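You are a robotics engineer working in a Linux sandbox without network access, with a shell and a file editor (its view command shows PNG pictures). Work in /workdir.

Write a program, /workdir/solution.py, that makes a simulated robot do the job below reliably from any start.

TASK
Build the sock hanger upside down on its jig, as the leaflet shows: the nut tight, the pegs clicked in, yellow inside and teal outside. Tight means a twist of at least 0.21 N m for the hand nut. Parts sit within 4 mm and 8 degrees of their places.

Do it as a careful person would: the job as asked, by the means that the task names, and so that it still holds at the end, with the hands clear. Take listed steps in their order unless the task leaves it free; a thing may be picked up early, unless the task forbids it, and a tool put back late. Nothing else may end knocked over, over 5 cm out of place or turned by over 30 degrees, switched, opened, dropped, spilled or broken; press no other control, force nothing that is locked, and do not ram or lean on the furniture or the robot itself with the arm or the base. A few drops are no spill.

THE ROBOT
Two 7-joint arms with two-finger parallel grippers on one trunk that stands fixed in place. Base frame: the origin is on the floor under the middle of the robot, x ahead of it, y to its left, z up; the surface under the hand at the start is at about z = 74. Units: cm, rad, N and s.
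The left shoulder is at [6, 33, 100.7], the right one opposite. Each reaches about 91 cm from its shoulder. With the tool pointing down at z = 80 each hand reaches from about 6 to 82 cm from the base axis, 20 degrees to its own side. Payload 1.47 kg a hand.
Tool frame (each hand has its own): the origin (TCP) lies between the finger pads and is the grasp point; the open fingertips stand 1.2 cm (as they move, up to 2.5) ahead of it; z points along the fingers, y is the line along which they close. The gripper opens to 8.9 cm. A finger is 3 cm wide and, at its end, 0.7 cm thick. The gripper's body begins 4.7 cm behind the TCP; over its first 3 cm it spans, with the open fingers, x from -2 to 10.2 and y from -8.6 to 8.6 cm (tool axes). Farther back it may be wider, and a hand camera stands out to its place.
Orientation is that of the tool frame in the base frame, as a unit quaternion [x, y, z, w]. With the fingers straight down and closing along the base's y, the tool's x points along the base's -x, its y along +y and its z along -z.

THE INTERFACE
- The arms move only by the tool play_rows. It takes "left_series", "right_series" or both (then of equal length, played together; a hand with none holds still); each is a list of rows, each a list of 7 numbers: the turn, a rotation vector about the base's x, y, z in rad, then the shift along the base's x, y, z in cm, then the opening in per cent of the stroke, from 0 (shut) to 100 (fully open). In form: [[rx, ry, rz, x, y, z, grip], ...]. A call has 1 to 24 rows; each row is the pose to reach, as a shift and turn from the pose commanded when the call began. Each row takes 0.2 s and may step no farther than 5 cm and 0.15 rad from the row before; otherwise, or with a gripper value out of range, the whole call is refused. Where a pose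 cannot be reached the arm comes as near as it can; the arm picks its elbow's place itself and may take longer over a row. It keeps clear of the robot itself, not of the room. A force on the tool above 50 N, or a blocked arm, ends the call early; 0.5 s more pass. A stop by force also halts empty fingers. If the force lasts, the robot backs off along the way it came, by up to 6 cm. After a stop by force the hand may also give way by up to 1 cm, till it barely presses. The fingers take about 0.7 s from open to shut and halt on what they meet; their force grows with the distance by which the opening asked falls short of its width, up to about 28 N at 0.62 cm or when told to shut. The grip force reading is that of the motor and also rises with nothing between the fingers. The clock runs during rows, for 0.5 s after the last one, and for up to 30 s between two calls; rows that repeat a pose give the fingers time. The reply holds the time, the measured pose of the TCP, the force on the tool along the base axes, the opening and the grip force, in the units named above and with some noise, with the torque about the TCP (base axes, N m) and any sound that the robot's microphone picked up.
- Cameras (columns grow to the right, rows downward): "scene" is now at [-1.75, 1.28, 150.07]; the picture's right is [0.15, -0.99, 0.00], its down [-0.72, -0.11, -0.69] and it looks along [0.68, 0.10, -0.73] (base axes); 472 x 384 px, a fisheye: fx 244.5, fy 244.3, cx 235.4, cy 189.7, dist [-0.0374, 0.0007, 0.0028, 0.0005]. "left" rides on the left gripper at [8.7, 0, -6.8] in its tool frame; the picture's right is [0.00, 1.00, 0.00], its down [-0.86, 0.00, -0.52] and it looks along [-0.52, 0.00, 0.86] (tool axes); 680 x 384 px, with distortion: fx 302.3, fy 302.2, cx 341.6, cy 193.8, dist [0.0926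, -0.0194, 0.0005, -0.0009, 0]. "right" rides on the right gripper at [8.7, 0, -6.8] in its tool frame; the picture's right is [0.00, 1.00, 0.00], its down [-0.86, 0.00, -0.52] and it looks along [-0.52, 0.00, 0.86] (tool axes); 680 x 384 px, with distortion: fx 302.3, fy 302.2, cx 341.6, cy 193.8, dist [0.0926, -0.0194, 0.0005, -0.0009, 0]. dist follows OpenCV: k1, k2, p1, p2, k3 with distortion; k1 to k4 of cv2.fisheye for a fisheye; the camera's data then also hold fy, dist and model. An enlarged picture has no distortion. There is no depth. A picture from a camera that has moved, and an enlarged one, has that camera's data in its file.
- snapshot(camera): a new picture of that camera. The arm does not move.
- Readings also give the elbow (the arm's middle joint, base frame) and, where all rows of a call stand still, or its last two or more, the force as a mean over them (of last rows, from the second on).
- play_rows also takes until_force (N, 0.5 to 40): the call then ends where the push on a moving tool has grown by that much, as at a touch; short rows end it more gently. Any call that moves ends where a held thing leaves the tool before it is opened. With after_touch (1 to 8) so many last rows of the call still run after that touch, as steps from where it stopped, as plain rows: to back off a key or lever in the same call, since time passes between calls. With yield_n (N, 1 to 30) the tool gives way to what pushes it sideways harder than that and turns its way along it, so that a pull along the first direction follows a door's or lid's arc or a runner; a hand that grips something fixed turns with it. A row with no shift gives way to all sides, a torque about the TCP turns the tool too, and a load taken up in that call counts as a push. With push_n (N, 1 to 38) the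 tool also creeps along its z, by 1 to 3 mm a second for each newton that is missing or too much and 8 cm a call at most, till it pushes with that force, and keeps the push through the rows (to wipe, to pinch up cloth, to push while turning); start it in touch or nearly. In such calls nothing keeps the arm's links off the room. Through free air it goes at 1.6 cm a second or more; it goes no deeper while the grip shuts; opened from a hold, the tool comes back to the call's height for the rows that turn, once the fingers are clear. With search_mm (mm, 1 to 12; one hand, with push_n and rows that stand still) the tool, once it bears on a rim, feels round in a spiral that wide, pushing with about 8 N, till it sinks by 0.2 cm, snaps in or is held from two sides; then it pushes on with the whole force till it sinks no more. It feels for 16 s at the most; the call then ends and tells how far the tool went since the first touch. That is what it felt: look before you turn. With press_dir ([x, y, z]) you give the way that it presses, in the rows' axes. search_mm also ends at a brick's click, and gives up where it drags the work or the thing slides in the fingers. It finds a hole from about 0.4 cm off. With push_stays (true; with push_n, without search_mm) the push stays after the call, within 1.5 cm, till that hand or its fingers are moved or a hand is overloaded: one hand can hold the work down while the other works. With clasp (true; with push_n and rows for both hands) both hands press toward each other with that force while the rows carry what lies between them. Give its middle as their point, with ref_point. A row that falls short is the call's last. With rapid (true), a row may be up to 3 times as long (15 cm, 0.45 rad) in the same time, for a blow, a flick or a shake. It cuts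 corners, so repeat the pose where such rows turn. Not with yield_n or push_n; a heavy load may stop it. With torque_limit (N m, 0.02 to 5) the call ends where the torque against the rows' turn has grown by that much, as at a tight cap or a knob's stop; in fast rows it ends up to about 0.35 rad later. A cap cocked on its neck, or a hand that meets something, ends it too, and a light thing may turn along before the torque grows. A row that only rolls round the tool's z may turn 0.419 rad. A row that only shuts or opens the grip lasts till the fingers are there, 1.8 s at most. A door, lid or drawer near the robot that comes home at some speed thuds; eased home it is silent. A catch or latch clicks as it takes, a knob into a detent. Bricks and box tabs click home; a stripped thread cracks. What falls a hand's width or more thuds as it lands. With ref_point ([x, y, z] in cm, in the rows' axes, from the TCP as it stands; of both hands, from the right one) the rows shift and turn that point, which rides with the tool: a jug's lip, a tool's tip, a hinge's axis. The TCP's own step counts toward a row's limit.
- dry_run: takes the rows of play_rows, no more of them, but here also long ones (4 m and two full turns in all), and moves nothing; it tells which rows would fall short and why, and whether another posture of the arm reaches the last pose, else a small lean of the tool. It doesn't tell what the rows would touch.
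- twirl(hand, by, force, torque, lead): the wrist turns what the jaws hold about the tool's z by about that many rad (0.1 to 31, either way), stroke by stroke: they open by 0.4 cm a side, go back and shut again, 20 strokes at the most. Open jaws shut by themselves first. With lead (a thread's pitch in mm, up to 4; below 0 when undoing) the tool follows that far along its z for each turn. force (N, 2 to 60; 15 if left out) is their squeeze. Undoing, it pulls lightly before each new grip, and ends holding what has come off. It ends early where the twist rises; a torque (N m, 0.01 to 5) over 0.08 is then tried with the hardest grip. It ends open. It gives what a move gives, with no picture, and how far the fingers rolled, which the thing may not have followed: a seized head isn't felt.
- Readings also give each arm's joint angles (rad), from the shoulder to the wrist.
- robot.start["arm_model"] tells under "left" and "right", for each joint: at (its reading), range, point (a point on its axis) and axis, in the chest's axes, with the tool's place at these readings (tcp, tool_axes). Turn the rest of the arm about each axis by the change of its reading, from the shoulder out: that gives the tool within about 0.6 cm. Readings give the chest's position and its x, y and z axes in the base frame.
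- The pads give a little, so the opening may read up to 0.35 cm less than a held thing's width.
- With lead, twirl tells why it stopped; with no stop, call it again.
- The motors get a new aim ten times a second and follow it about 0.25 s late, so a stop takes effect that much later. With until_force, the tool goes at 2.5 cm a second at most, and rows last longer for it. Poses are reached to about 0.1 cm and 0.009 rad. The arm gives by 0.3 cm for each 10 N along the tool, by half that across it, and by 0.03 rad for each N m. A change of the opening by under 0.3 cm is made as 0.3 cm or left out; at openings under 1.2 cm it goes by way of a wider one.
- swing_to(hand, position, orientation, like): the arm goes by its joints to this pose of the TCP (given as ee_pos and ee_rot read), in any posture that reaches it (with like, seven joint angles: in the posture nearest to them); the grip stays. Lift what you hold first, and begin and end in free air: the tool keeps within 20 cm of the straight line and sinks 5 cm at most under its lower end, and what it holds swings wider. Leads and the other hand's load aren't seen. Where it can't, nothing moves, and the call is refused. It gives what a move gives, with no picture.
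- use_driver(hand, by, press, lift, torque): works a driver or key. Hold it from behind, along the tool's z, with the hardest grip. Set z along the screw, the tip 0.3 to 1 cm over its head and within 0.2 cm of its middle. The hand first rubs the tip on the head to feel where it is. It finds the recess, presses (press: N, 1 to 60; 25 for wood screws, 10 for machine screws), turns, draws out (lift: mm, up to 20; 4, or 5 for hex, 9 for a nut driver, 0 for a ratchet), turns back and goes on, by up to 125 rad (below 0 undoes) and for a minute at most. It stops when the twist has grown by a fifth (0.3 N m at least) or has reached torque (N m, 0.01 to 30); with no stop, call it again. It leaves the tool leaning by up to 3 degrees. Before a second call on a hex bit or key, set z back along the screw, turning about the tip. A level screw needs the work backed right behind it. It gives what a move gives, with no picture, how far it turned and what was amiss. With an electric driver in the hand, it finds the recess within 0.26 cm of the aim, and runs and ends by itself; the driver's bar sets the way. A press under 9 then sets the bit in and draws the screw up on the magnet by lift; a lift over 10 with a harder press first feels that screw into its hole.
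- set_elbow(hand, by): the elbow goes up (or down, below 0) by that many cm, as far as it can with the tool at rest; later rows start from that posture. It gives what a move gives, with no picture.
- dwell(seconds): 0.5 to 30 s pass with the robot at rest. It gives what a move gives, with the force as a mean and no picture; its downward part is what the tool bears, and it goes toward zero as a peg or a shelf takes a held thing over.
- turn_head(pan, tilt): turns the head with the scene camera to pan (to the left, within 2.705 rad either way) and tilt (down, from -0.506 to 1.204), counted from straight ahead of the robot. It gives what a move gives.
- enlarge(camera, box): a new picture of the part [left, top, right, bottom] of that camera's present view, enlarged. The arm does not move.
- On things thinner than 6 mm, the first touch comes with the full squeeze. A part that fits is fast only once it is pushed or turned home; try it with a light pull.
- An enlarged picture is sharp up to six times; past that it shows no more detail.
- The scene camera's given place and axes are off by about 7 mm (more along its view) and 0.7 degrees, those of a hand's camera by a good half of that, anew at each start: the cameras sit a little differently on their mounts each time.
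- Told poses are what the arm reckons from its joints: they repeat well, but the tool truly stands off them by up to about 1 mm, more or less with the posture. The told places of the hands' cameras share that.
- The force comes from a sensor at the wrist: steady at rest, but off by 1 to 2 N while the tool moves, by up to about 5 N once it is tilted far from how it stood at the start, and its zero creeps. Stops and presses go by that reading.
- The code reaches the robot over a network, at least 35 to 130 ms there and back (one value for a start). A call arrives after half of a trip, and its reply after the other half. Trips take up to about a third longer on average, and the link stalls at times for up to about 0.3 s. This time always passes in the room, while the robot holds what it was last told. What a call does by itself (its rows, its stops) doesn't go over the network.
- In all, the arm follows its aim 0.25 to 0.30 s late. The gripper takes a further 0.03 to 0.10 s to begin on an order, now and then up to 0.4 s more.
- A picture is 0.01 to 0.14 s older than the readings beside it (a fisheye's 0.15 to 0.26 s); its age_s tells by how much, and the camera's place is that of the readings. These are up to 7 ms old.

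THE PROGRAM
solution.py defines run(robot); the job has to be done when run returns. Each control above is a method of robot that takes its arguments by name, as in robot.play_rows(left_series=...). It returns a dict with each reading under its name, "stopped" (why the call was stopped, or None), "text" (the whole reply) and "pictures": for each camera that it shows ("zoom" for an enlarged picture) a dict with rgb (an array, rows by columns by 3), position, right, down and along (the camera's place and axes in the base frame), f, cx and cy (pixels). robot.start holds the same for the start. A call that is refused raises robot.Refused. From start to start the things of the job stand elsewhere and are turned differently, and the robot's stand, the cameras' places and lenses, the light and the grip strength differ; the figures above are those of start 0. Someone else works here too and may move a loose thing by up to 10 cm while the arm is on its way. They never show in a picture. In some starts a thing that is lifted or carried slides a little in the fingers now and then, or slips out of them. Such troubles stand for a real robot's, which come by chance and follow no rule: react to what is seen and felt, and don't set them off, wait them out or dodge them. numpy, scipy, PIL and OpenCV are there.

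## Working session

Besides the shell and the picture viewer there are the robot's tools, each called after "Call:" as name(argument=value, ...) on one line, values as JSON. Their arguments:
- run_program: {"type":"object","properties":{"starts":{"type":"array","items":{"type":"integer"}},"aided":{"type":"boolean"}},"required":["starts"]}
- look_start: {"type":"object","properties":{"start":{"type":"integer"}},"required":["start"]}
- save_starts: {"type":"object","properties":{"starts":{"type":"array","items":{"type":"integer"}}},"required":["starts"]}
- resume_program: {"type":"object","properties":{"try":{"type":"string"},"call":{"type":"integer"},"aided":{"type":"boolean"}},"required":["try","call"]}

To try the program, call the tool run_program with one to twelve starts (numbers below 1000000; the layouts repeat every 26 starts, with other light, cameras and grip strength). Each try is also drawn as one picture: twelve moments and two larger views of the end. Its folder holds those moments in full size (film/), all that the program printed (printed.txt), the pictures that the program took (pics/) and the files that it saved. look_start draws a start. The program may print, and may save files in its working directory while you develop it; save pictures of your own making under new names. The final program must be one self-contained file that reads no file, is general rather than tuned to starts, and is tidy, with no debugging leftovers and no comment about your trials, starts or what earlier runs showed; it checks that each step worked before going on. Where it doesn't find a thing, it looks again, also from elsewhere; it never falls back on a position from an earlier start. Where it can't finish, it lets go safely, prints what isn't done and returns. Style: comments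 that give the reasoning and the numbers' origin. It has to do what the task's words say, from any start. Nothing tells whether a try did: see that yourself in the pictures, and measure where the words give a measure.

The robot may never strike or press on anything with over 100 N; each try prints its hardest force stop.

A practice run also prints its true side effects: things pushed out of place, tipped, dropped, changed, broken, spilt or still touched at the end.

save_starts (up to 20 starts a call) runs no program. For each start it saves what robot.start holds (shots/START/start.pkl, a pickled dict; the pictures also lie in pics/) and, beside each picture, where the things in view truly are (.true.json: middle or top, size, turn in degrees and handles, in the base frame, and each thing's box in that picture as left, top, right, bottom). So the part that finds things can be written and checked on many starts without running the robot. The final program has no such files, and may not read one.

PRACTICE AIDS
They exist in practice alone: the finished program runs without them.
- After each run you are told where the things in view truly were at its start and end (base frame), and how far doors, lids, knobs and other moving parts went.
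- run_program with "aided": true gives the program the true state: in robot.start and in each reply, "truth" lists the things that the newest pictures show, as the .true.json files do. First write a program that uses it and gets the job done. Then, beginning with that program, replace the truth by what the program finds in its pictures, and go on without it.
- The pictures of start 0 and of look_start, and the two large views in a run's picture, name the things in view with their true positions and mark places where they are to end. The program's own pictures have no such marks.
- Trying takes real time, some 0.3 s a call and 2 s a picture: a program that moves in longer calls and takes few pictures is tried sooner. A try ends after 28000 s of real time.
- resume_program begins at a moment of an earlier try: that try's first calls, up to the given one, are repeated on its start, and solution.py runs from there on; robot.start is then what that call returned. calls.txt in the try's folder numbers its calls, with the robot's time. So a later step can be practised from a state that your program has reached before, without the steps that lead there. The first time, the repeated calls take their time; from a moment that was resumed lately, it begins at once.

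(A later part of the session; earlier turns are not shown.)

```bash
cd /workdir && cat src/c_hand.py
```

```text
# ---------------------------------------------------------------- what the hand must keep clear of
class Box:
    def __init__(self, pose, low, high):
        self.pose = pose @ shift(*np.add(low, high) / 2)
        self.half = np.subtract(high, low) / 2
        self.middle, self.size = self.pose[:3, 3], np.linalg.norm(self.half)

    def gap(self, points):
        over = abs((points - self.middle) @ self.pose[:3, :3]) - self.half
        return np.linalg.norm(np.maximum(over, 0), axis=-1) + np.minimum(over.max(-1), 0)


class Easel(Box):
    """The leaflet: a box with its front cut back along the printed face."""

    def __init__(self, pose):
        super().__init__(pose, (0, -LEAFLET_WIDTH / 2, 0), (LEAFLET_DEPTH, LEAFLET_WIDTH / 2, LEAFLET_HEIGHT))
        self.foot, self.normal = pose[:3, 3], pose[:3, :3] @ unit(np.array([-LEAFLET_HEIGHT, 0, LEAFLET_SETBACK]))

    def gap(self, points):
        """It topples at a touch and its place is known less well than the jig's, so it counts 0.5 cm larger."""
        return np.maximum(super().gap(points), (points - self.foot) @ self.normal) - 0.5


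class Drum:
    """An upright cylinder."""

    def __init__(self, centre, radius, low, high):
        self.middle, self.half = np.array([centre[0], centre[1], (low + high) / 2]), np.array([radius, (high - low) / 2])
        self.size = np.linalg.norm(self.half)

    def gap(self, points):
        local = points - self.middle
        over = np.stack([np.hypot(local[..., 0], local[..., 1]), abs(local[..., 2])], -1) - self.half
        return np.linalg.norm(np.maximum(over, 0), axis=-1) + np.minimum(over.max(-1), 0)


def clearance(points, solids):
    """For each point, the gap to the nearest solid, or to the table, which fingertips may come 0.15 cm nearer to."""
    gap = np.minimum(points[..., 2] - TABLE + 0.15, 5.0)
    low, high = points.reshape(-1, 3).min(0), points.reshape(-1, 3).max(0)
    for solid in solids:
        if np.linalg.norm(solid.middle - np.clip(solid.middle, low, high)) < solid.size + 5.0:
            close = ((points - solid.middle) ** 2).sum(-1) < (solid.size + 5.0) ** 2
            gap[close] = np.minimum(gap[close], solid.gap(points[close]))
    return gap


def tip_ahead(opening):
    """How far the fingertips stand ahead of the TCP: they swing on links 5.47 cm long, farthest out at 1.8 cm open."""
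    return 2.52 - 5.47 + np.sqrt(5.47 ** 2 - (opening / 2 - 0.9) ** 2)


@functools.lru_cache(maxsize=None)
def hand_points(opening):
    """Points on the hand's skin in the tool frame, from its side views, and the gap that each has to keep."""
    side, tip = opening / 2, tip_ahead(opening)
    knuckle, elbow = (side + 1.75, tip - 4.6), (5.3 + 0.38 * opening, -4.1 - 0.035 * opening ** 2)
    finger = np.vstack([grid(np.linspace(-1.5, 1.5, 5), [side + 0.1, side + 0.78], [tip, tip - 1, tip - 2.5, tip - 4]),
                        grid([-0.9, 0, 0.9], [side + 1.35], [tip - 1, tip - 2.2, tip - 3.4])])
    link = np.vstack([line((x, *start), (x, *end)) for x in (-0.9, 0.9)
                      for start, end in ((knuckle, elbow), (elbow, (5.1, -9.0)))])
    body = [grid([-half, 0, half] if z > -5 else [-half, half], np.linspace(-5.15, 5.15, 8), [z])
            for z, half in ((-4.7, 2.1), (-6.2, 2.3), (-8, 2.6), (-10, 2.9), (-12.5, 3.3), (-15.5, 3.75))]
    body += [grid([-1.5, 0, 1.5], [-5.15, 5.15], [-6.2, -8, -10, -12.5, -15.5]),
             grid([-5.5, -4.3], [-1.6, 0, 1.6], [-8, -10, -12])]                       # the box on the hand's back
    body += [line((start[0], y, start[1]), (end[0], y, end[1]), 1.3) for y in (-1.3, 0, 1.3)
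             for start, end in (((7.3, -7.4), (9.5, -6.2)), ((9.5, -6.2), (11, -8.8)), ((3.6, -11.5), (7.3, -8.8)))]  # camera
    body += [radius * spokes(12) + [0, 0, z] for radius, z in ((5.4, -17), (6, -21), (7, -25), (7, -30))]   # wrist
    parts = [finger, finger * [1, -1, 1], link, link * [1, -1, 1], np.vstack(body)]
    return np.vstack(parts), np.concatenate([np.full(len(part), gap) for part, gap in zip(parts, (0.22, 0.22, 0.35, 0.35, 0.45))])


def finger_pieces(opening):
    """What the hand's camera sees of the fingers, as convex pieces in the tool frame, a little enlarged."""
    side, tip = opening / 2, tip_ahead(opening)
    pieces = [grid([-1.55, 1.55], [side - 0.08, side + 0.85], [tip + 0.1, tip - 5.0]),
              grid([-1.1, 1.1], [side, side + 1.45], [tip - 0.8, tip - 5.0]),
              np.vstack([grid([-1.2, 1.2], [side + 0.3, side + 2.4], [tip - 3.4]), grid([-1.2, 1.2], [side + 1.5, 5.9 + 0.38 * opening], [-5.5])])]
    return pieces + [piece * [1, -1, 1] for piece in pieces]


# A wide open finger's outline: the pad's tip and far side, the finger's tip and back, and its rib; y counts from the pad.
FINGER_EDGES = [Edge.straight(np.multiply(start, [1, side, 1]), np.multiply(end, [1, side, 1]), np.multiply(outward, [1, side, 1]), (0.5, 0.5, 0.5), 0.12)
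                .moved(shift(y=side * (STROKE - 0.01) / 2)) for side in (-1, 1) for start, end, outward in (
                    ((1.1, 0, 1.03), (-1.1, 0, 1.03), (0, 0, 1)), ((-1.45, 0, 0.5), (-1.45, 0, -2.2), (-1, 0, 0)),
                    ((1.5, 0.3, 1.02), (1.5, 0.6, 1.02), (0, 0, 1)), ((1.5, 0.76, 0.7), (1.5, 0.76, -0.6), (0, 1, 0)),
                    ((0.9, 1.3, -1.3), (0.9, 1.3, -2.3), (0, 1, 0)))]


def room_for(poses, opening, solids):
    """For each tool pose, by how much the hand keeps more than its gaps."""
    points, gaps = hand_points(round(opening, 1))
    return (clearance(carry(poses, points), solids) - gaps).min(-1)


# ---------------------------------------------------------------- a hand
class Hand:
    def __init__(self, robot, side):
        self.robot, self.side = robot, side
        self.sign = 1 if side == 'left' else -1
        self.shoulder = np.add(robot.start['chest position'], robot.start['arm_model'][side]['point'][1])
        self.mount, self.parked, self.sag = CAMERA_MOUNT, False, 0.0
        self.take_up(None)
        self.note(robot.start)
        self.opening = self.width                    # as asked for; width is as read

    def note(self, reply):
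        self.reply = reply
        self.pose = shift(*reply[self.side + '_ee_pos']) @ shift(z=-self.sag)
        self.pose[:3, :3] = Rotation.from_quat(reply[self.side + '_ee_rot']).as_matrix()
        self.width = reply[self.side + '_grip_width']
        self.joints = np.array(reply[self.side + '_joint angles'])
        self.force = np.array(reply.get(self.side + '_mean force', reply[self.side + '_contact_force']), float)
        self.twist = reply[self.side + '_ft_torque'][2]
        return reply

    def take_up(self, kind, held=None, span=0.0):
        """Notes what the fingers hold: its kind, its pose in the tool frame and its width between them."""
        self.kind, self.held, self.span = kind, held, span
        self.load = carry(held, kind.skin) if kind else np.zeros((0, 3))

    def correct_height(self, view, sag):
        """The tool truly stands a millimetre or two off its told height; this takes in what a picture shows of that."""
        self.sag += sag
        for pose in (self.pose, view.pose, view.tool):
            pose[2, 3] -= sag

    # ---- reach
    def posture(self, poses):
        """For each tool pose, the span from the shoulder to the wrist, and the spin from where the last joint ends.

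        That joint cannot turn the camera past the forearm; an elbow that leans moves that place by up to 0.4 rad.
        """
        axis = poses[..., :3, 2]
        back = self.shoulder - (poses[..., :3, 3] - WRIST_TO_TCP * axis)
        along = (back * axis).sum(-1)
        across = back - along[..., None] * axis
        spin = np.arctan2((np.cross(poses[..., :3, 0], unit(across)) * axis).sum(-1), (poses[..., :3, 0] * unit(across)).sum(-1))
        return np.hypot(np.linalg.norm(across, axis=-1) - WRIST_OFFSET, along), spin % (2 * np.pi)

    def slack(self, poses):
        """For each tool pose, the cm that the arm has to spare with its elbow up; below zero it is out of reach."""
        span, spin = self.posture(poses)
        return np.minimum(np.minimum(UPPER_ARM + FOREARM - span, span - 15.0), 30 * (np.pi - 0.5 - abs(spin - np.pi)))

    def effort(self, start, end):
        """A cost for the time that it takes from poses to poses."""
        return 0.01 * np.linalg.norm(end[..., :3, 3] - start[..., :3, 3], axis=-1) + 0.12 * abs(self.posture(end)[1] - self.posture(start)[1])

    def coordinates(self, pose):
        """Range, bearing and height from the shoulder, the tool's lean, and its spin from the last joint's end."""
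        x, y = pose[:2, 3] - self.shoulder[:2]
        bearing = np.arctan2(y, x)
        normal = np.cross(-UP, pose[:3, 2])
        lean = unit(normal) * np.arccos(np.clip(-pose[2, 2], -1, 1))
        spin = heading(turn(*-lean) @ pose @ FINGERS_DOWN) - bearing
        return np.array([np.hypot(x, y), bearing, pose[2, 3], *lean[:2], spin % (2 * np.pi)])

    def pose_at(self, coordinates):
        reach, bearing, z, lean_x, lean_y, spin = coordinates
        place = shift(*(self.shoulder[:2] + reach * np.array([np.cos(bearing), np.sin(bearing)])), z)
        return place @ turn(lean_x, lean_y) @ turn(z=spin + bearing) @ FINGERS_DOWN

    # ---- moves
    def rows(self, poses):
        return [[*map(float, turn_between(self.pose, pose)), *map(float, pose[:3, 3] - self.pose[:3, 3]),
                 float(np.clip(100 * self.opening / STROKE, 0, 100))] for pose in poses]

    def play(self, poses, **options):
        """Plays poses as rows, twenty to a call so that no call turns by half a turn; ends at the first stop."""
        for first in range(0, len(poses), 20):
            self.note(self.robot.play_rows(**{self.side + '_series': self.rows(poses[first:first + 20])}, **options))
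            if self.reply['stopped']:
                break
        return self.reply['stopped']

    def move(self, goal, step=2.0, rest=0, **options):
        """Goes in a straight line, step cm to a row."""
        twist, way = turn_between(self.pose, goal), goal[:3, 3] - self.pose[:3, 3]
        count = int(max(1, np.ceil(np.linalg.norm(way) / step), np.ceil(np.linalg.norm(twist) / 0.12)))
        poses = []
        for part in np.arange(1, count + 1) / count:
            poses.append(turn(*twist * part) @ self.pose)
            poses[-1][:3, 3] = self.pose[:3, 3] + way * part
        return self.play(poses + [goal] * rest, **options)

    def feel(self, goal, force, step=0.5):
        """Goes slowly, and stops where it meets something."""
        return self.move(goal, step, until_force=force)

    def grip(self, opening):
        self.opening = opening
        return self.play([self.pose] * 2)

    def holds(self, width):
        """The pads give, so the opening may read 0.35 cm under a held thing's width."""
        return self.opening == 0 and width - 0.45 < self.width < width + 0.35

    def route(self, goal, solids):
        """The lowest way to a pose that the arm reaches and that keeps 1.5 cm more than the hand's gaps, else the best."""
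        start, end = self.coordinates(self.pose), self.coordinates(goal)
        points, gaps = hand_points(round(max(self.opening, self.width), 1))
        points, gaps = np.vstack([points, self.load]), np.r_[gaps, np.zeros(len(self.load))]
        best = (-np.inf, None)
        for rise, draw in sorted(grid([0, 3, 6, 10, 14, 19, 25], [0, 3, 7, 12, 18]).tolist(), key=sum):
            corners = [start, start.copy(), end.copy(), end]
            for corner in corners[1:3]:
                corner[0] = min(corner[0], max(start[0], end[0], 55.0) - draw)
                corner[2] = max(corner[2], min(start[2], end[2]) + rise)
            poses = []
            for a, b in zip(corners, corners[1:]):
                length = np.hypot(np.hypot(b[0] - a[0], max(a[0], b[0]) * (b[1] - a[1])), b[2] - a[2])
                angle = np.linalg.norm([b[3] - a[3], b[4] - a[4], b[5] - a[5] + b[1] - a[1]])
                count = int(np.ceil(max(length / 4.0, angle / 0.125) - 0.01))
                poses += [self.pose_at(a + (b - a) * k / (2 * count)) for k in range(1, 2 * count + 1)]
            poses = np.array([self.pose] + poses)
            room, slack = (clearance(carry(poses, points), solids) - gaps).min(1), self.slack(poses)
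            # Near its two ends the way need only be as free as those are.
            ends = [np.linalg.norm(poses[:, :3, 3] - poses[k, :3, 3], axis=1) for k in (0, -1)]
            need = np.minimum(1.5, np.minimum(room[0] + 0.1 * ends[0], room[-1] + 0.1 * ends[1]) - 0.05)
            merit = min((room - need).min(), slack.min() - min(0.5, slack[0], slack[-1]) + 0.1)
            if merit >= 0:
                return list(poses[2::2])
            if (room >= np.minimum(need, 0.2)).all() and merit > best[0]:
                best = merit, list(poses[2::2])
        if best[0] < -1.5:
            raise Trouble('no free way')
        return best[1]

    def travel(self, goal, solids):
        """The repeated last row lets the arm come to rest before a picture is taken."""
        stopped = self.play(self.route(goal, solids) + [goal])
        if not stopped:
            self.raise_elbow()
        if not stopped and not near(self.pose, goal, 0.3, 0.03):
            stopped = self.move(goal, rest=1)
        if stopped or distance(self.pose, goal) > 0.6:
            raise Trouble(stopped or 'a pose is out of reach')

    def raise_elbow(self):
        """The arm lets its elbow drift to the side, which costs reach and shifts the last joint's end."""
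        wrist = self.pose[:3, 3] - WRIST_TO_TCP * self.pose[:3, 2]
        if abs((self.reply[self.side + '_elbow'] - self.shoulder) @ unit(np.cross(UP, wrist - self.shoulder))) > 9:
            self.note(self.robot.set_elbow(hand=self.side, by=20))

    @property
    def wound_up(self):
        """Whether the shoulder's first and third joints have turned against each other, toward their ends."""
        return abs(self.joints[2]) > 1.5

    def unwind(self):
        """Only at the parking place, since the tool may swing 20 cm wide; the angles are those of a flat posture there."""
        like = [-1.0, -0.5, 0.0, 2.27, 0.0, 1.4, self.joints[6]]
        self.note(self.robot.swing_to(hand=self.side, position=self.reply[self.side + '_ee_pos'],
                                      orientation=self.reply[self.side + '_ee_rot'], like=[float(angle) for angle in like]))

    # ---- pictures
    def look(self):
        return View(self.robot.snapshot(camera=self.side)['pictures'][self.side], self.pose, self.mount, self.width)

    def calibrate(self):
        """Finds how the camera truly sits on the hand, by the dark outline of the wide open fingers; gives the view, or None."""
        picture = self.robot.snapshot(camera=self.side)['pictures'][self.side]
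        view = View(picture)
        view.pose = CAMERA_MOUNT
        # The mounts are said to be off by about 0.4 cm, more along the view, and 0.4 degrees.
        seen, shares = fit([view], lambda view, pose: FINGER_EDGES, np.eye(4), [0.25, 0.25, 0.45, 0.005, 0.005, 0.005],
                           (1.0, 0.4, 0.15, 0.08), CAMERA_MOUNT)
        if shares.mean() < 0.7:
            return None
        self.mount = inverse(seen) @ CAMERA_MOUNT
        return View(picture, self.pose, self.mount, self.width)
```

```bash
cd /workdir && cat src/i_job.py
```

```text
# ---------------------------------------------------------------- the job
TIGHT = 0.29                                         # N m; 0.21 is asked for, and the reading scatters by about 0.02
THREAD_PITCH = 0.2
# Where to look for parts, from the jig's middle: on both sides, behind it, before it, and farther out.
LOOKOUTS = [(3, 28), (3, -28), (20, 0), (-17, 0), (21, 27), (21, -27), (-10, 44), (-10, -44), (12, 48), (12, -48), (36, 34), (36, -34)]


class Job:
    def __init__(self, robot):
        self.robot = robot
        self.hands = [Hand(robot, 'right'), Hand(robot, 'left')]
        self.bench = None
        self.shunned = []                            # tool poses at which a grasp has failed

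    def other(self, hand):
        return next(other for other in self.hands if other is not hand)

    # ---- getting about
    def park(self, hand, solids=()):
        """Takes a hand out to its own side, above everything, clear of the other hand and of the head's view."""
        if not hand.parked:
            spin = np.clip(hand.coordinates(hand.pose)[5], 1.2, 5.0)
            hand.travel(hand.pose_at([33, hand.sign * 1.0, 105, 0, 0, spin]), [*(self.bench.solids() if self.bench else []), *solids])
            hand.parked = True
            if abs(hand.joints[2]) > 0.7:
                hand.unwind()

    def go(self, hand, pose):
        self.park(self.other(hand))
        if hand.wound_up and not hand.kind:
            self.park(hand)
        hand.parked = False
        hand.travel(pose, self.bench.solids())

    def look_at(self, points, far=34):
        """A picture of these points, with what it shows taken in; None if no hand gets there."""
        hand, pose = vantage(self.bench, self.hands, points, far)
        if hand is None:
            return None
        hand.opening = 3.0
        try:
            self.go(hand, pose)
        except Trouble as trouble:
            print('No picture from there:', trouble)
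            return None
        view = hand.look()
        self.bench.scan(view)
        return view

    def look_round(self, point):
        return self.look_at(np.r_[point[:2], TABLE] + np.vstack([radius * spokes(8) for radius in (3, 7, 11)]))

    def search(self, found, first=()):
        """Looks at one stretch of the table after another till found() holds."""
        lookouts = [self.bench.jig[:2, 3] + offset for offset in LOOKOUTS]
        for point in [*first, *lookouts, self.bench.jig[:2, 3]]:
            if found():
                break
            self.look_round(point)
        return bool(found())

    # ---- the first look
    def survey(self):
        for hand in self.hands:
            self.park(hand)
        self.bench = bench = Bench(*self.spot_jig())
        views = []
        for hand in self.hands:
            views += [self.measure_jig(hand), self.look_round(bench.jig[:2, 3] + [3, 28 * hand.sign])]
        leaflet, shares = fit([view.behind([carry(bench.jig, barrel(JIG_RADIUS + 0.5, -JIG_THICK, 0, 48))]) for view in views if view],
                              leaflet_edges, bench.leaflet, [1.0, 1.0, 0, 0, 0, 0.04], (2.0, 0.8, 0.3))
        print('leaflet', (inverse(bench.leaflet) @ leaflet)[:2, 3].round(2), leaflet[:2, 3].round(1), round(np.degrees(heading(leaflet)), 1), shares.round(2))  # DEBUG
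        if shares.max() > 0.5:
            bench.leaflet = leaflet
        if not self.search(lambda: bench.rack is not None):
            raise Trouble('the rack of pegs is nowhere to be seen')

    def spot_jig(self):
        """The hub and the leaflet as the head's camera sees them, with the head turned elsewhere if need be."""
        for aim in (None, (0.0, 0.8), (0.45, 0.8), (-0.45, 0.8), (0.0, 1.05), (0.0, 0.6)):
            if aim:
                self.robot.turn_head(pan=aim[0], tilt=aim[1])
            view = View(self.robot.snapshot(camera='scene')['pictures']['scene'])
            centre = spot_hub(view)
            leaflet = None if centre is None else spot_leaflet(view, centre)
            if leaflet is not None:
                return centre, leaflet
        raise Trouble('the jig and the leaflet are nowhere to be seen')

    def measure_jig(self, hand):
        """Looks down on the hub, with the bright plate behind the fingers: for this hand's camera, the jig's place and the pins."""
        bench = self.bench
        reach, bearing, z = hand.coordinates(bench.jig)[:3]
        hand.opening = STROKE
        for spin in sorted((1.0, 2.0, 3.1, 4.2, 5.2), key=lambda spin: abs(spin - hand.coordinates(hand.pose)[5])):
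            poses = [hand.pose_at([reach, bearing, z, lean * np.sin(bearing), -lean * np.cos(bearing), spin]) @ shift(z=-back)
                     for lean in (0, 0.15, 0.3, 0.45, 0.6) for back in (11, 15)]
            free = [pose for pose in poses if hand.slack(pose) > 1 and room_for(pose[None], STROKE, bench.solids())[0] > 3]
            if not free:
                continue
            self.go(hand, free[0])
            view = hand.calibrate()
            if view is None:
                continue
            jig, shares = fit([view], rims, bench.jig, [2, 2, 0.15, 0, 0, 0], (2.0, 0.8, 0.3, 0.12))
            print('jig', hand.side, jig[:3, 3].round(2), shares.round(2))  # DEBUG
            if shares.min() > 0.4:
                hand.correct_height(view, jig[2, 3] - JIG_TOP)
                centre = np.r_[jig[:2, 3], JIG_TOP]
                bench.leaflet = shift(*centre - bench.jig[:3, 3]) @ bench.leaflet        # the head's camera errs alike for both
                bench.jig = shift(*centre)
                bench.hub = bench.jig @ turn(z=hub_heading(view, centre))
                print('heading', round(np.degrees(heading(bench.hub)), 1), (inverse(CAMERA_MOUNT) @ hand.mount)[:3, 3].round(2))  # DEBUG
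                return view
        raise Trouble(f'the {hand.side} hand gets no clear view of the hub')

    # ---- taking a part
    def pick(self, kind):
        """Takes a part of this kind; gives the hand, how it holds the part, and where that is to go."""
        bench, looked, last = self.bench, None, []
        for _ in range(10):
            if not self.search(lambda: bench.supply(kind), last):
                raise Trouble(f'no {kind.name} is to be seen')
            plan = plan_next(bench, self.hands, kind, self.shunned)
            if plan is None:
                raise Trouble(f'no {kind.name} can be reached')
            hand, part, grasp = plan[:3]
            ready = grasp.tool @ shift(z=-APPROACH)
            if hand is looked and near(hand.pose, ready, 1.6, 0.2) and not hand.parked:
                break
            # The part may have been moved since it was seen, so the last look is from just above it.
            hand.opening = grasp.opening
            self.go(hand, ready)
            bench.scan(hand.look())
            looked, last = hand, [part.middle]
        else:
            raise Trouble(f'the {kind.name} does not stay where it was seen')
        print('pick', kind.name, hand.side, part.middle.round(2), round(np.degrees(heading(part.pose)), 1), 'lean %.2f open %.1f cost %.1f' % (np.arccos(-grasp.tool[2, 2].clip(-1, 1)), grasp.opening, grasp.cost), 'seat', plan.target.seat, 't', hand.reply['t'])  # DEBUG
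        self.shunned.append(grasp.tool)
        if abs(hand.opening - grasp.opening) > 0.05 or not near(hand.pose, ready, 0.25, 0.03):
            hand.opening = grasp.opening
            hand.move(ready, step=1.0)
        if hand.feel(grasp.tool, 6) and distance(hand.pose, grasp.tool) > 0.35:
            hand.move(ready)
            bench.take(part) if part in bench.loose else None
            raise Trouble(f'the fingers met something on their way to the {kind.name}')
        if hand.reply['stopped']:
            hand.move(shift(z=0.2) @ hand.pose)      # a fingertip has grazed the table
        hand.grip(0)
        if not hand.holds(grasp.width):
            print('width', hand.width)  # DEBUG
            hand.grip(grasp.opening)
            hand.move(ready)
            bench.take(part) if part in bench.loose else None
            raise Trouble(f'the fingers did not close on the {kind.name}')
        self.shunned.pop()
        bench.take(part)
        hand.take_up(kind, grasp.held, grasp.width)
        for pose in plan.way_out:
            if hand.move(pose, step=0.6, until_force=8):
                raise Trouble(f'the {kind.name} is caught')
        return hand, plan.target

    # ---- putting it on
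    def put(self, hand, target):
        """Brings what the hand holds over its place, aims by the camera, and sets it there."""
        bench, kind = self.bench, hand.kind
        for attempt in range(8):
            if not near(hand.pose, shift(z=HOVER[kind]) @ target.pose @ inverse(hand.held), 2.5, 0.25):
                self.go(hand, shift(z=HOVER[kind] + 3) @ target.pose @ inverse(hand.held))
            hand.move(shift(z=HOVER[kind]) @ target.pose @ inverse(hand.held), step=1.5, rest=1)
            if not hand.holds(hand.span):
                raise Trouble(f'the {kind.name} slipped out of the fingers')
            view, hub = hand.look(), bench.hub
            self.measure_hold(hand, view)
            view = view.behind(kind.at(view.tool @ hand.held))
            if target.seat is not None:
                hand.correct_height(view, bench.follow_hub(view))
                target = target._replace(pose=bench.hub @ inverse(hub) @ target.pose)
            if plan_put(bench, hand, kind, hand.held, [target]) is None:
                target = plan_put(bench, hand, kind, hand.held, seats(bench, kind, hand.shoulder) + useful_rests(bench, self.hands, kind))
                if target is None:
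                    raise Trouble(f'the {kind.name} has turned in the fingers')
                continue
            place = self.aim_at_socket(view, kind, target) if kind in PEGS.values() else target.pose
            goal = place @ inverse(hand.held)
            print(' aim', (shift(z=HOVER[kind]) @ goal - hand.pose)[:3, 3].round(2), turn_between(hand.pose, goal).round(3), 'hub', bench.hub[:2, 3].round(2), round(np.degrees(heading(bench.hub)), 1), 'sag %.2f' % hand.sag)  # DEBUG
            if not near(hand.pose, shift(z=HOVER[kind]) @ goal, 1.0, 0.1):
                continue
            if self.set_down(hand, goal, target, attempt):
                return target
            hand.move(shift(z=HOVER[kind]) @ goal, step=0.6)
        raise Trouble(f'the {kind.name} does not go on')

    def measure_hold(self, hand, view):
        """How the part lies in the fingers: the pads fix it sideways, but it may slide and turn between them.

        Only a bar is long enough to show a millimetre of depth or a degree of tilt, so for the other parts
        those are taken to be as they were picked, unless they have plainly changed.
        """
        kind, pads, spans = hand.kind, view.tool @ shift(z=tip_ahead(hand.width) - 0.6), (0.6, 0.25, 0.1)
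        expected = view.tool @ hand.held
        pose, shares = fit([view], kind.edges, expected, [0.4, 0.03, 0.25, 0.015, 0.08, 0.015], spans, pads)
        change = inverse(pads) @ pose @ inverse(expected) @ pads
        print(' hold', change[:3, 3].round(2), turn_between(np.eye(4), change).round(3), shares.round(2), looks_like(view, kind, pose), hand.width)  # DEBUG
        if kind is not BAR and abs(change[2, 3]) < 0.2 and abs(change[0, 2]) < 0.05:
            pose, shares = fit([view], kind.edges, expected, [0.3, 0.03, 0.04, 0.01, 0.01, 0.01], spans, pads)
            change = inverse(pads) @ pose @ inverse(expected) @ pads  # DEBUG
            print(' hold2', change[:3, 3].round(2), turn_between(np.eye(4), change).round(3), shares.round(2))  # DEBUG
        if shares[0] > 0.4:
            hand.take_up(kind, inverse(view.tool) @ pose, hand.span)

    def aim_at_socket(self, view, kind, target):
        """The peg's place by the socket's own ring and its bar's edges; a bar has a degree of play between the ribs."""
        bar, ring = self.bench.hub @ BAR_SEATS[target.seat], RINGS[kind.tint]
        view = view.behind(self.bench.hanger_pieces(DISC, NUT, *PEGS.values()))

        def edges(view, pose):
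            outline = BAR.outline(view, pose)
            return [ring, outline.only(abs(outline.points[:, 0] - SOCKET[kind.tint]) < 3)]

        pose, shares = fit([view], edges, bar, [0.2, 0.3, 0, 0, 0, 0.01], (0.4, 0.2, 0.1), bar @ shift(SOCKET[kind.tint]))
        print(' socket', (inverse(target.pose) @ pose @ inverse(bar) @ target.pose)[:3, 3].round(2), shares.round(2))  # DEBUG
        return pose @ inverse(bar) @ target.pose if shares.max() > 0.4 else target.pose

    def set_down(self, hand, goal, target, attempt):
        """Lowers the held part till the tool is at the goal; tells whether it got there."""
        kind, seated = hand.kind, target.seat is not None
        # How far over its place the part can first touch: a bar the pin's top, the disc and the nut the stud's, a peg the bar.
        free = {BAR: PIN_HEIGHT, DISC: STUD_HEIGHT - BAR_HEIGHT, NUT: STUD_HEIGHT - BAR_HEIGHT - DISC_HEIGHT}.get(kind, PEG_PLUG) * seated
        hand.move(shift(z=free + 0.5) @ goal, step=1.0)
        hand.feel(shift(z=-0.15) @ goal, 3, step=0.25)

        def above():
            return hand.pose[2, 3] - goal[2, 3]

        print(' down %.2f' % above(), hand.force, hand.reply.get('heard'))  # DEBUG
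        if seated and kind in PEGS.values():
            heard = hand.reply.get('heard')
            for force in (24, 38):
                if not heard and (force < 30 or above() < PEG_PLUG - 0.2):
                    hand.play([hand.pose] * 2, push_n=force, search_mm=3, press_dir=[0, 0, -1])
                    heard = hand.reply.get('heard')
                    print(' search %.2f' % above(), heard, hand.force, hand.reply.get(f'the {hand.side} tool went since the first touch'), (hand.reply['stopped'] or '')[28:90])  # DEBUG
            return heard == 'snap'
        if seated and kind is NUT:
            return above() < free - 0.2              # it sinks 0.4 cm over the stud's tip before the thread takes it
        if seated and above() > 0.25:
            hand.play([hand.pose] * 2, push_n=6, search_mm=4, press_dir=[0, 0, -1])
            print(' search %.2f' % above(), hand.reply.get(f'the {hand.side} tool went since the first touch'), (hand.reply['stopped'] or '')[28:90])  # DEBUG
        return above() < 0.25 and hand.holds(hand.span)

    def release(self, hand):
        hand.grip(hand.span + 1.2)
        hand.take_up(None)
        hand.move(shift(z=6) @ hand.pose, step=1.5, rest=1)

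    def transfer(self, kind):
        """Takes one part to its seat, or to a resting place, and checks that it is there."""
        bench = self.bench
        hand, target = self.pick(kind)
        target = self.put(hand, target)
        if kind is NUT and target.seat is not None:
            self.screw_on(hand)
        self.release(hand)
        view = hand.look()
        if target.seat is None:
            bench.loose.append(Part(kind, target.pose))
            bench.scan(view)
            return
        bench.filled[kind].add(target.seat)
        hand.correct_height(view, bench.follow_hub(view))
        pose = bench.hub @ SEATS[kind][target.seat]
        print(' after', looks_like(view, kind, pose), bench.hub[:2, 3].round(2), round(np.degrees(heading(bench.hub)), 1), 'sag %.2f' % hand.sag)  # DEBUG

    # ---- the nut
    def steady(self, hand):
        """The hub would spin with the nut, so this hand holds the end of a bar, leaning out of the turning hand's way."""
        bench, centre = self.bench, self.bench.jig[:3, 3]
        turning = [Drum(centre, 12, JIG_TOP + 10.3, JIG_TOP + 45), Drum(centre, 7.5, JIG_TOP + 3.3, JIG_TOP + 10.3)]
        ways = []
        for bar in bench.fitted(BAR):
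            grasp = grasps(bar, 2.6)
            slack = np.minimum(hand.slack(grasp.tool), hand.slack(grasp.tool @ shift(z=-APPROACH)))
            side = unit(bar.middle - centre) @ unit(hand.shoulder - self.other(hand).shoulder)
            ways += [(grasp.cost[k] - 2 * side, bar, grasp.tool[k]) for k in np.flatnonzero((slack > 2) & (abs(grasp.opening - 2.9) < 0.01))]
        for _, bar, tool in sorted(ways, key=lambda way: way[0]):
            path = tool @ shifts(np.linspace(-APPROACH, 0, 3)[:, None] * UP)
            if room_for(path, 2.9, bench.solids(but=bar)).min() > 0 and room_for(path, 2.9, turning).min() > 0.5:
                hand.opening, hand.parked = 2.9, False
                hand.travel(path[0], bench.solids() + turning)
                blocked = hand.feel(tool, 5)
                if not blocked:
                    hand.grip(0)
                if blocked or not hand.holds(BAR_WIDTH):
                    hand.grip(2.9)
                    hand.move(path[0])
                    raise Trouble('the hanger could not be held')
                return path[0], turning
        raise Trouble('no bar can be held')

    def screw_on(self, hand):
        """Runs the nut down stroke by stroke, following the thread, and tightens it by the wrist's torque reading."""
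        other = self.other(hand)
        back, turning = self.steady(other)
        axis = shift(*(hand.pose @ hand.held)[:2, 3], hand.pose[2, 3])
        first, last, turned = 5.4, 0.9, 0.0          # the spins between which the last joint turns freely

        def roll(to, step, lead, **options):
            """Rolls the tool to a spin, going down by lead for each turn; gives how far it turned."""
            start = hand.posture(hand.pose)[1]
            angles = np.linspace(0, start - to, int(np.ceil(abs(start - to) / step)) + 1)[1:]
            hand.play([hand.pose @ shift(z=lead * angle / (2 * np.pi)) @ turn(z=angle) for angle in angles], **options)
            angle = start - hand.posture(hand.pose)[1]
            axis[2, 3] -= lead * angle / (2 * np.pi)
            return angle

        def regrip():
            """Takes the nut anew, upright over the stud and with a whole stroke ahead; gives the torque's zero."""
            hand.grip(NUT_WIDTH + 1.0)
            roll(first, 0.39, 0)
            hand.move(axis @ turn(z=heading(hand.pose @ FINGERS_DOWN)) @ FINGERS_DOWN)
            zero = hand.twist
            hand.grip(0)
            return zero

        for _ in range(18):
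            # The nut needs about 41 rad. A stop takes effect 0.3 s late, so the last turns are slow.
            zero = regrip()
            turned += roll(last, 0.39 if turned < 30 else 0.14, THREAD_PITCH, torque_limit=0.08)
            print(' stroke %.1f z %.2f' % (turned, hand.pose[2, 3]), hand.force, hand.reply[hand.side + '_ft_torque'], hand.width, round(hand.joints[6], 2), (hand.reply['stopped'] or '')[28:70])  # DEBUG
            if hand.reply['stopped']:
                break
        zero = regrip()
        twist = 0.0
        for _ in range(30):
            if hand.posture(hand.pose)[1] < last:
                zero = regrip()
            hand.play([hand.pose @ turn(z=np.clip((TIGHT + 0.02 - twist) / 1.5, 0.02, 0.08))] * 3)
            twist = hand.twist - zero
            print(' twist', twist, zero, round(hand.posture(hand.pose)[1], 3), hand.reply.get('heard'))  # DEBUG
            if twist >= TIGHT:
                break
        hand.grip(NUT_WIDTH + 1.2)
        other.grip(2.9)
        other.move(back)
        self.park(other, turning)

    # ---- the whole
    def build(self):
        self.survey()
        troubles = 0
        for kind in SEATS:
            while self.bench.lacking(kind):
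                try:
                    self.transfer(kind)
                except Trouble as trouble:
                    print('Trouble:', trouble)
                    troubles += 1
                    if troubles > 3 or any(hand.kind and hand.holds(hand.span) for hand in self.hands):
                        raise
                    for hand in self.hands:
                        hand.take_up(None)
        for hand in self.hands:
            self.park(hand)


def run(robot):
    Job(robot).build()
```

```bash
cd /workdir && cat src/d_parts.py src/e_jig.py src/f_spot.py
```

```text
# ---------------------------------------------------------------- the loose parts
def barrel(radius, low, high, count=24):
    return np.vstack([radius * spokes(count) + z * UP for z in (low, high)])


def rounded_box(low, high, cut):
    corners, middle = grid(*zip(low, high)), np.add(low, high) / 2
    return np.vstack([corners - cut * np.sign(corners - middle) * (1 - axis) for axis in np.eye(3)])


def prism(*corners):
    """A piece of a peg, from its outline in x and z."""
    return np.array([(x, y, z) for x, z in corners for y in (-PEG_THICK / 2, PEG_THICK / 2)])


class Kind:
    """A part's shape and looks.

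    pieces are convex, each given by its corners. Going outward over the part's outline the mix of red, green and blue
    rises. face is points that show its colour from any side. circles are the edges of holes and rings in its upper face. pinches are the ways to take it, each as the
    point between the pads, the line along which they close, the width, how far the tips reach below it, and a cost.
    """

    def __init__(self, name, tint, mix, pieces, face, circles, pinches, spacing=0.2):
        self.name, self.tint, self.mix, self.pieces, self.circles, self.pinches = name, tint, mix, pieces, circles, pinches
        self.face, self.spacing = face, spacing
        self.corners = np.vstack(pieces)
        self.low, self.high = self.corners.min(0), self.corners.max(0)
        self.middle = (self.low + self.high) / 2
        spine = np.eye(3)[np.argmax(self.high - self.low)] * np.max(self.high - self.low) / 2
        self.spine = line(self.middle - 0.9 * spine, self.middle + 0.9 * spine, 0.6)
        self.skin = np.vstack([self.corners, self.spine])

    def at(self, pose):
        return [carry(pose, piece) for piece in self.pieces]

    def outline(self, view, pose):
        eye = carry(inverse(pose), [view.eye])[0]
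        axes = pose[:3, :3].T @ view.pose[:3, :3]
        points, along, inner = [], [], []
        for piece in self.pieces:
            local = (piece - eye) @ axes
            hull = piece[cv2.convexHull((local[:, :2] / np.maximum(local[:, 2:], 0.1)).astype(np.float32), returnPoints=False)[:, 0]]
            sides = np.roll(hull, -1, 0) - hull
            reach = np.r_[0, np.cumsum(np.linalg.norm(sides, axis=1))]
            marks = np.arange(self.spacing / 2, reach[-1], self.spacing)
            which = np.searchsorted(reach, marks) - 1
            along.append(unit(sides[which]))
            points.append(hull[which] + along[-1] * (marks - reach[which])[:, None])
            inner.append(points[-1] - piece.mean(0))
        points, along, inner = np.vstack(points), np.vstack(along), np.vstack(inner)
        outward = unit(np.cross(along, points - eye))
        outward *= np.sign((outward * inner).sum(1))[:, None]
        beyond = points + outward * 2.5 * np.linalg.norm(points - eye, axis=1)[:, None] / view.focal[0]
        return Edge(points, along, outward, self.mix).only(view.read(view.cover(self.at(pose)), carry(pose, beyond)) < 0.5)

    def edges(self, view, pose):
        facing = unit(view.eye - carry(pose, [self.middle])[0]) @ pose[:3, 2] > 0.3
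        return [self.outline(view, pose)] + (self.circles if facing else [])

    def resting(self, point, turned, level):
        """The pose, turned so, with its middle over the point and its lowest corner on the level."""
        pose = turned @ shift(*-self.middle)
        return shift(point[0], point[1], level - carry(pose, self.corners)[:, 2].min()) @ pose


X, Y = np.eye(3)[:2]
RINGS = {'yellow': Edge.circle((SOCKET['yellow'], 0, 0), RING_RADIUS, (0, 0, 1), 24),
         'teal': Edge.circle((SOCKET['teal'], 0, 0), RING_RADIUS, (1, 0, 0), 24)}
# A bar is best held just outside the hub's ribs: near the hole, so that a push on the pin has little leverage on the grip.
BAR = Kind('bar', None, (-0.7, 0, -0.7), [rounded_box((BAR_FROM, -BAR_WIDTH / 2, -BAR_HEIGHT), (BAR_TO, BAR_WIDTH / 2, 0), 0.12)],
           line(X, 11 * X), [Edge.circle((0, 0, 0), PIN_HOLE_RADIUS, (1, 0, 0), 24), *RINGS.values()],
           [((x, 0, -BAR_HEIGHT / 2), axis, width, 0.4, 0.12 * abs(x - 4.5))
            for x in np.arange(0.5, 13) for axis, width in ((Y, BAR_WIDTH), (UP, BAR_HEIGHT))], spacing=0.5)
DISC = Kind('disc', 'blue', (0.7, 0, -0.7),
            [barrel(DISC_RADIUS, -DISC_HEIGHT, DISC_PLATE - DISC_HEIGHT, 48), barrel(BOSS_RADIUS, -DISC_HEIGHT, 0)],
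            barrel(3.6, -1.3, -1.2, 12), [Edge.circle((0, 0, 0), DISC_BORE, (0, 0, 1), 24)],
            [((0, 0, -0.7), axis, 2 * BOSS_RADIUS, 0.3, 0) for axis in spokes(24)[:12]], spacing=0.4)
NUT = Kind('nut', 'red', (-0.7, 0.7, 0), [barrel(NUT_RADIUS, -NUT_HEIGHT, 0)],
           barrel(1.1, -0.7, 0, 12), [Edge.circle((0, 0, 0), NUT_BORE, (1, 0, 0), 24)],
           [((0, 0, -NUT_HEIGHT / 2), axis, NUT_WIDTH, 0.4, 0) for axis in spokes(24)[:12]])
# Plug, collar, rod, the two levers, and the jaws with their nearly parallel waist.
PEG_PIECES = [barrel(0.275, 0, PEG_PLUG, 12), barrel(0.55, PEG_PLUG, 1.3, 16), barrel(0.18, 1.3, 4.4, 8),
              *[prism((side * 0.92, 1.78), (side * 0.7, 1.75), (side * 0.28, 4.45), (side * 0.61, 4.45)) for side in (-1, 1)],
              prism((-0.61, 4.4), (-0.57, 6.0), (-0.3, PEG_HEIGHT), (0.3, PEG_HEIGHT), (0.57, 6.0), (0.61, 4.4))]
PEG_PINCHES = [((0, 0, 5.6), Y, PEG_THICK, 1.0, 0), ((0, 0, 4.9), Y, PEG_THICK, 1.0, 1.5), ((0, 0, 5.6), X, 1.2, 1.0, 6)]
PEGS = {tint: Kind(tint + ' peg', tint, mix, PEG_PIECES, line(2.2 * UP, 6.8 * UP, 0.3), [], PEG_PINCHES)
        for tint, mix in (('yellow', (-0.4, 0, 1)), ('teal', (1, -0.6, 0)))}


class Part:
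    """A part and where it is; range is how far the camera was that saw it there."""

    def __init__(self, kind, pose, range=0.0):
        self.kind, self.pose, self.range = kind, pose, range

    @property
    def middle(self):
        return carry(self.pose, [self.kind.middle])[0]

    @property
    def upright(self):
        return self.pose[2, 2] > 0.9

    def pieces(self):
        return self.kind.at(self.pose)

    def solids(self):
        if self.kind in (DISC, NUT) and self.upright:
            return [Drum(piece.mean(0), np.ptp(piece[:, 0]) / 2, piece[:, 2].min(), piece[:, 2].max()) for piece in self.pieces()]
        return [Box(self.pose, self.kind.low, self.kind.high)]


# ---------------------------------------------------------------- finding the jig and the leaflet
def ring_mean(image, inner, outer):
    """The mean of an image over a ring round each cell; radii in cells."""
    reach = np.linalg.norm(sheet((0, 0, 0), outer, 1), axis=-1)
    kernel = ((reach >= inner) & (reach <= outer)).astype(np.float32)
    return cv2.filter2D(image, -1, kernel / kernel.sum(), borderType=cv2.BORDER_CONSTANT)


def spot_hub(view):
    """The hub is the blue spot with wood all round it; the disc and the leaflet's drawings have none."""
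    cell, points = 0.5, sheet((55, 0, JIG_TOP + 0.5), 70, 0.5)
    blue, wood = (view.plan(view.tint(name), points)[0] for name in ('blue', 'wood'))
    score = ring_mean(blue, 0, HUB_RADIUS / cell) * ring_mean(wood, 6.5 / cell, 14 / cell)
    if score.max() < 0.35:
        return None
    return np.r_[points.reshape(-1, 3)[score.argmax(), :2], JIG_TOP]


def leaflet_face(across, up):
    """Points of the leaflet's printed face, across from its middle and up its slope."""
    slope = unit(np.array([LEAFLET_SETBACK, 0, LEAFLET_HEIGHT]))
    return np.asarray(across)[..., None] * [0, 1, 0] + np.asarray(up)[..., None] * slope


def leaflet_edges(view, pose):
    """Its foot and the lower part of its sides, where the green table lies behind them."""
    half, mix = LEAFLET_WIDTH / 2, (-2.0, 1.6, 0)
    return [Edge.straight(leaflet_face(-half, 0), leaflet_face(half, 0), leaflet_face(0, -1), mix, 0.5)] + [
        Edge.straight(leaflet_face(side * half, 1), leaflet_face(side * half, 14), (0, side, 0), mix, 0.4) for side in (-1, 1)]


def spot_leaflet(view, hub):
    """Tries places behind the jig for the one with table all round the face's lower half and none on it."""
    half = LEAFLET_WIDTH / 2
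    table = np.where(view.cover([hub + JIG_RADIUS * 1.05 * spokes(24)]) > 0, 0.5, view.tint('table'))

    def border(offset):
        sides = [leaflet_face(np.full(8, side * (half + offset)), np.linspace(1.5, 12, 8)) for side in (-1, 1)]
        return np.vstack([leaflet_face(np.linspace(1 - half, half - 1, 22), np.full(22, -offset))] + sides)

    best = np.array([hub[0] + 22, hub[1], 0.0])
    for step, counts in ((1.5, (12, 14, 10)), (0.5, (4, 4, 4))):
        trials = best + grid(*[np.arange(-count, count + 1) for count in counts]) * [step, step, step / 25]
        poses = np.tile(shift(z=TABLE), (len(trials), 1, 1))
        poses[:, :2, 3], poses[:, :3, :3] = trials[:, :2], Rotation.from_rotvec(trials[:, 2:] * UP).as_matrix()
        score = sum(np.sign(offset) * view.read(table, carry(poses, border(offset * step))).mean(1) for offset in (-2, -0.7, 0.7, 2)) / 2
        best = trials[score.argmax()]
    return poses[score.argmax()] if score.max() > 0.15 else None


HUB_RIM = Edge.circle((0, 0, 0), HUB_RADIUS, (1, 0, 0), 72)
JIG_RIM = Edge.circle((0, 0, 0), JIG_RADIUS, (-3, 3, 0), 160)


def rims(view, pose):
    """The edge of the jig's opening, and that of its plate where the plate's side is turned away."""
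    outward = ((carry(pose, JIG_RIM.points) - view.eye) * (JIG_RIM.outward @ pose[:3, :3].T)).sum(1) > 0
    return [edge.only(view.shows(carry(pose, edge.points))) for edge in (HUB_RIM, JIG_RIM.only(outward))]


def hub_heading(view, centre):
    """The heading of one of the six pins: pins and ribs are the only places where the blue plate is not plain."""
    marks = np.vstack([grid([3.8, 4.0, 4.2, 4.4], [-0.9, -0.7, 0.7, 0.9], [0.3, 0.6, 0.9]),
                       barrel(0.3, 0.4, PIN_HEIGHT - 0.15, 12) + PIN_CIRCLE * X])
    angles = np.arange(720) * np.pi / 360
    blue = cv2.GaussianBlur(view.logs[2], (0, 0), 0.04 * view.focal[0] / np.linalg.norm(view.eye - centre))
    steep = np.hypot(*np.gradient(blue)) * cv2.erode((view.tint('blue') > 0.5).astype(np.float32), np.ones((7, 7)))
    score = view.read(steep, carry(shift(*centre) @ turns(angles[:, None] * UP), marks)).mean(1)
    return angles[gaussian_filter1d(score.reshape(6, 120).sum(0), 3, mode='wrap').argmax()]


# ---------------------------------------------------------------- finding the loose parts in a picture
def ground(view, level, cell):
    """Points on a level, as far as the picture is sharp enough there."""
    height = view.eye[2] - level
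    ahead = view.pose[:3, 2] * height / max(-view.pose[2, 2], 0.7)
    return sheet([*(view.eye + ahead)[:2], level], min(1.5 * height, 42), cell)


def peaks(score, least, apart):
    """The places of a score's highest values, at least so many cells apart."""
    found = []
    tops = np.argwhere((score >= least) & (score == cv2.dilate(score, np.ones((5, 5)))))
    for cell in sorted(map(tuple, tops), key=lambda cell: -score[cell]):
        if all(np.hypot(cell[0] - other[0], cell[1] - other[1]) > apart for other in found):
            found.append(cell)
    return found


def looks_like(view, kind, pose):
    """Whether the picture has the part's colour, or a bar's ends, rings and hole, where this pose puts them."""
    if kind is BAR:
        ends, marks = (np.ravel(values) for values in bar_marks(view, pose[None]))
        return np.nansum(ends) + np.nansum(marks) > 1.6 and not (marks < 0.1).any() and np.isfinite(marks).any()
    points = carry(pose, kind.face)
    shown = view.shows(points)
    return shown.mean() > 0.25 and view.read(view.tint(kind.tint), points[shown]).mean() > 0.6


def settle(view, kind, pose, span):
    """Fits a part that rests on something level; gives it, or None if it is not there."""
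    middle = carry(pose, [kind.middle])[0]
    spin = 0 if kind in (DISC, NUT) else 0.2
    pose, shares = fit([view], kind.edges, pose, [span, span, 0, 0, 0, spin], (span, span / 2.5, 0.12), shift(*middle))
    return Part(kind, pose, np.linalg.norm(middle - view.eye)) if shares[0] > 0.4 and looks_like(view, kind, pose) else None


def spot_round(view, kind, level):
    """The disc or the nut: a spot of its colour and size, with none of that colour round it."""
    cell, radius = 0.3, kind.high[0]
    points = ground(view, level + (0.4 if kind is DISC else 0.9), cell)
    tint, shown = view.plan(view.tint(kind.tint), points)
    shown = shown.astype(np.float32)
    share = ring_mean(shown, 0, radius / cell)
    score = ring_mean(tint * shown, 0, radius / cell) / np.maximum(share, 0.55) - 2 * ring_mean(tint * shown, radius / cell + 1, radius / cell + 5)
    parts = [settle(view, kind, kind.resting(points[cell], np.eye(4), level), 0.8) for cell in peaks(score, 0.5, 2 * radius / cell)[:2]]
    return [part for part in parts if part]


def whiteness(view):
    return view.logs.min(0)


def ridges(view, level):
    """White strips as long as a bar and darker on both sides all along: their middles and headings, best first."""
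    cell = 0.3
    points = ground(view, level + BAR_HEIGHT / 2, cell)
    white, shown = view.plan(whiteness(view), points)
    size, side, length = white.shape[::-1], round(1.7 / cell), round(11 / cell)
    best, headings = np.zeros(white.shape, np.float32), np.zeros(white.shape)
    for angle in np.arange(36) * np.pi / 36:
        # In the turned plan, a strip with this heading runs down the columns.
        spin = cv2.getRotationMatrix2D(((size[0] - 1) / 2,) * 2, -np.degrees(angle), 1.0)
        seen = cv2.blur(cv2.warpAffine(shown.astype(np.float32), spin, size), (1, 7)) > 0.99
        strip = np.where(seen, cv2.blur(cv2.warpAffine(white, spin, size), (3, 7)), np.nan)
        ridge = strip - np.fmax(np.roll(strip, side, 1), np.roll(strip, -side, 1))
        known = np.isfinite(ridge)
        share = cv2.blur(known.astype(np.float32), (1, length))
        score = cv2.erode(np.where(known, ridge, 9).astype(np.float32), np.ones((length, 1))) * share * (share > 0.55)
        score = cv2.warpAffine(score, spin, size, flags=cv2.INTER_NEAREST | cv2.WARP_INVERSE_MAP)
        headings[score > best] = angle
        best = np.maximum(best, score)
    warm = cv2.blur(view.plan(view.tint('wood') + view.tint('yellow'), points)[0], (15, 15))
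    return [(points[cell], headings[cell]) for cell in peaks(best * (1 - 0.8 * np.minimum(warm, 1)), 0.06, 6)]


def bar_marks(view, poses):
    """For each pose, how plainly a bar's two ends are there, and its two rings and its hole; NaN for what is hidden."""
    red, green, blue = view.logs

    def contrast(channel, here, there):
        here, there = carry(poses, here), carry(poses, there)
        rise = view.read(channel, here).mean(-1) - view.read(channel, there).mean(-1)
        return np.where(view.shows(here).all(-1) & view.shows(there).all(-1), np.clip(rise / 0.3, -0.5, 1), np.nan)

    white, ring = whiteness(view), 0.4 * spokes(8)
    ends = [contrast(white, [(x - out * 0.15, 0, -0.5)], [(x + out * 0.9, 0, -0.7)]) for x, out in ((BAR_FROM, -1), (BAR_TO, 1))]
    marks = [contrast(channel, ring * size + x * X, np.array([x - 1.1, x - 0.9] if x else [0.9, 1.1])[:, None] * X)
             for channel, x, size in ((red - blue, SOCKET['yellow'], 1), (green - red, SOCKET['teal'], 1), (-green, 0, 0.5))]
    return np.array(ends), np.array(marks)


def spot_bars(view, level):
    parts = []
    for point, angle in ridges(view, level)[:12]:
        if clearance(point[None], [solid for part in parts for solid in part.solids()])[0] < 0.5:
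            continue
        trials = grid(np.arange(-5, 5.1, 0.2), [-0.25, 0, 0.25], [-0.04, 0, 0.04], [0, np.pi])
        poses = shift(*point) @ turn(z=angle) @ shifts(trials[:, :3] * [1, 1, 0]) @ turns(trials[:, 2:].sum(1)[:, None] * UP) @ shift(*-BAR.middle)
        score = np.nansum(np.vstack(bar_marks(view, poses)), 0)
        part = settle(view, BAR, poses[score.argmax()], 0.45) if score.max() > 1.8 else None
        parts += [part] if part else []
    return parts


def rack_slots():
    """Each hole of the rack in its frame, with the colour of its peg."""
    return [(shift(i * RACK_PITCH[0], j * RACK_PITCH[1]), 'yellow' if j < 0 else 'teal') for j in (-1.5, -0.5, 0.5, 1.5) for i in (-1, 0, 1)]


def spot_rack(view, slots):
    """The rack's pose at the height of the pegs' tips, from those pegs that are still in it and from its wooden board."""
    cell = 0.3
    points = ground(view, PEG_IN_RACK, cell)
    stands = {}
    for name in PEGS:
        tint = view.tint(name)
        layers = [view.plan(tint, points + z * UP) for z in (2.0, 3.2, 4.4, 5.6, 6.8)]
        stands[name] = cv2.blur(np.mean([layer * shown for layer, shown in layers], 0) ** 2, (3, 3))
    table, shown = view.plan(view.tint('table'), points + (TABLE + RACK_SIZE[2] - PEG_IN_RACK) * UP)
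    table = cv2.blur(np.where(shown, table, 0.5).astype(np.float32), (3, 3))
    board = grid([-1, -0.5, 0, 0.5, 1], [-1, 1], [0]), grid([-1, 1], [-0.6, 0, 0.6], [0])
    terms = [(stands[name], slot[:3, 3], 1.0) for slot, name in slots]
    terms += [(table, point * (np.array(RACK_SIZE) / 2 + offset), 0.1 * np.sign(offset)) for point in np.vstack(board) for offset in (-0.7, 1.5)]
    reach = round(13 / cell)
    likely = sum(stands.values()) > 0.4
    if not likely.any():
        return None
    low, high = np.maximum(np.argwhere(likely).min(0) - reach, 0), np.argwhere(likely).max(0) + reach
    high = np.minimum(high, len(points))
    padded = {id(image): np.pad(image, reach) for image, _, _ in terms}
    best = (-np.inf, None)
    for angle in np.arange(120) * np.pi / 60:
        score = 0
        for image, point, weight in terms:
            row, column = np.round(carry(turn(z=angle), [point])[0, :2] / cell).astype(int) + reach
            score = score + weight * padded[id(image)][low[0] + row:high[0] + row, low[1] + column:high[1] + column]
        if score.max() > best[0]:
            best = score.max(), shift(*points[tuple(low + np.unravel_index(score.argmax(), score.shape))]) @ turn(z=angle)
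    rack = best[1]
    return rack if np.mean([looks_like(view, PEGS[name], rack @ slot) for slot, name in slots]) > 0.8 else None
```

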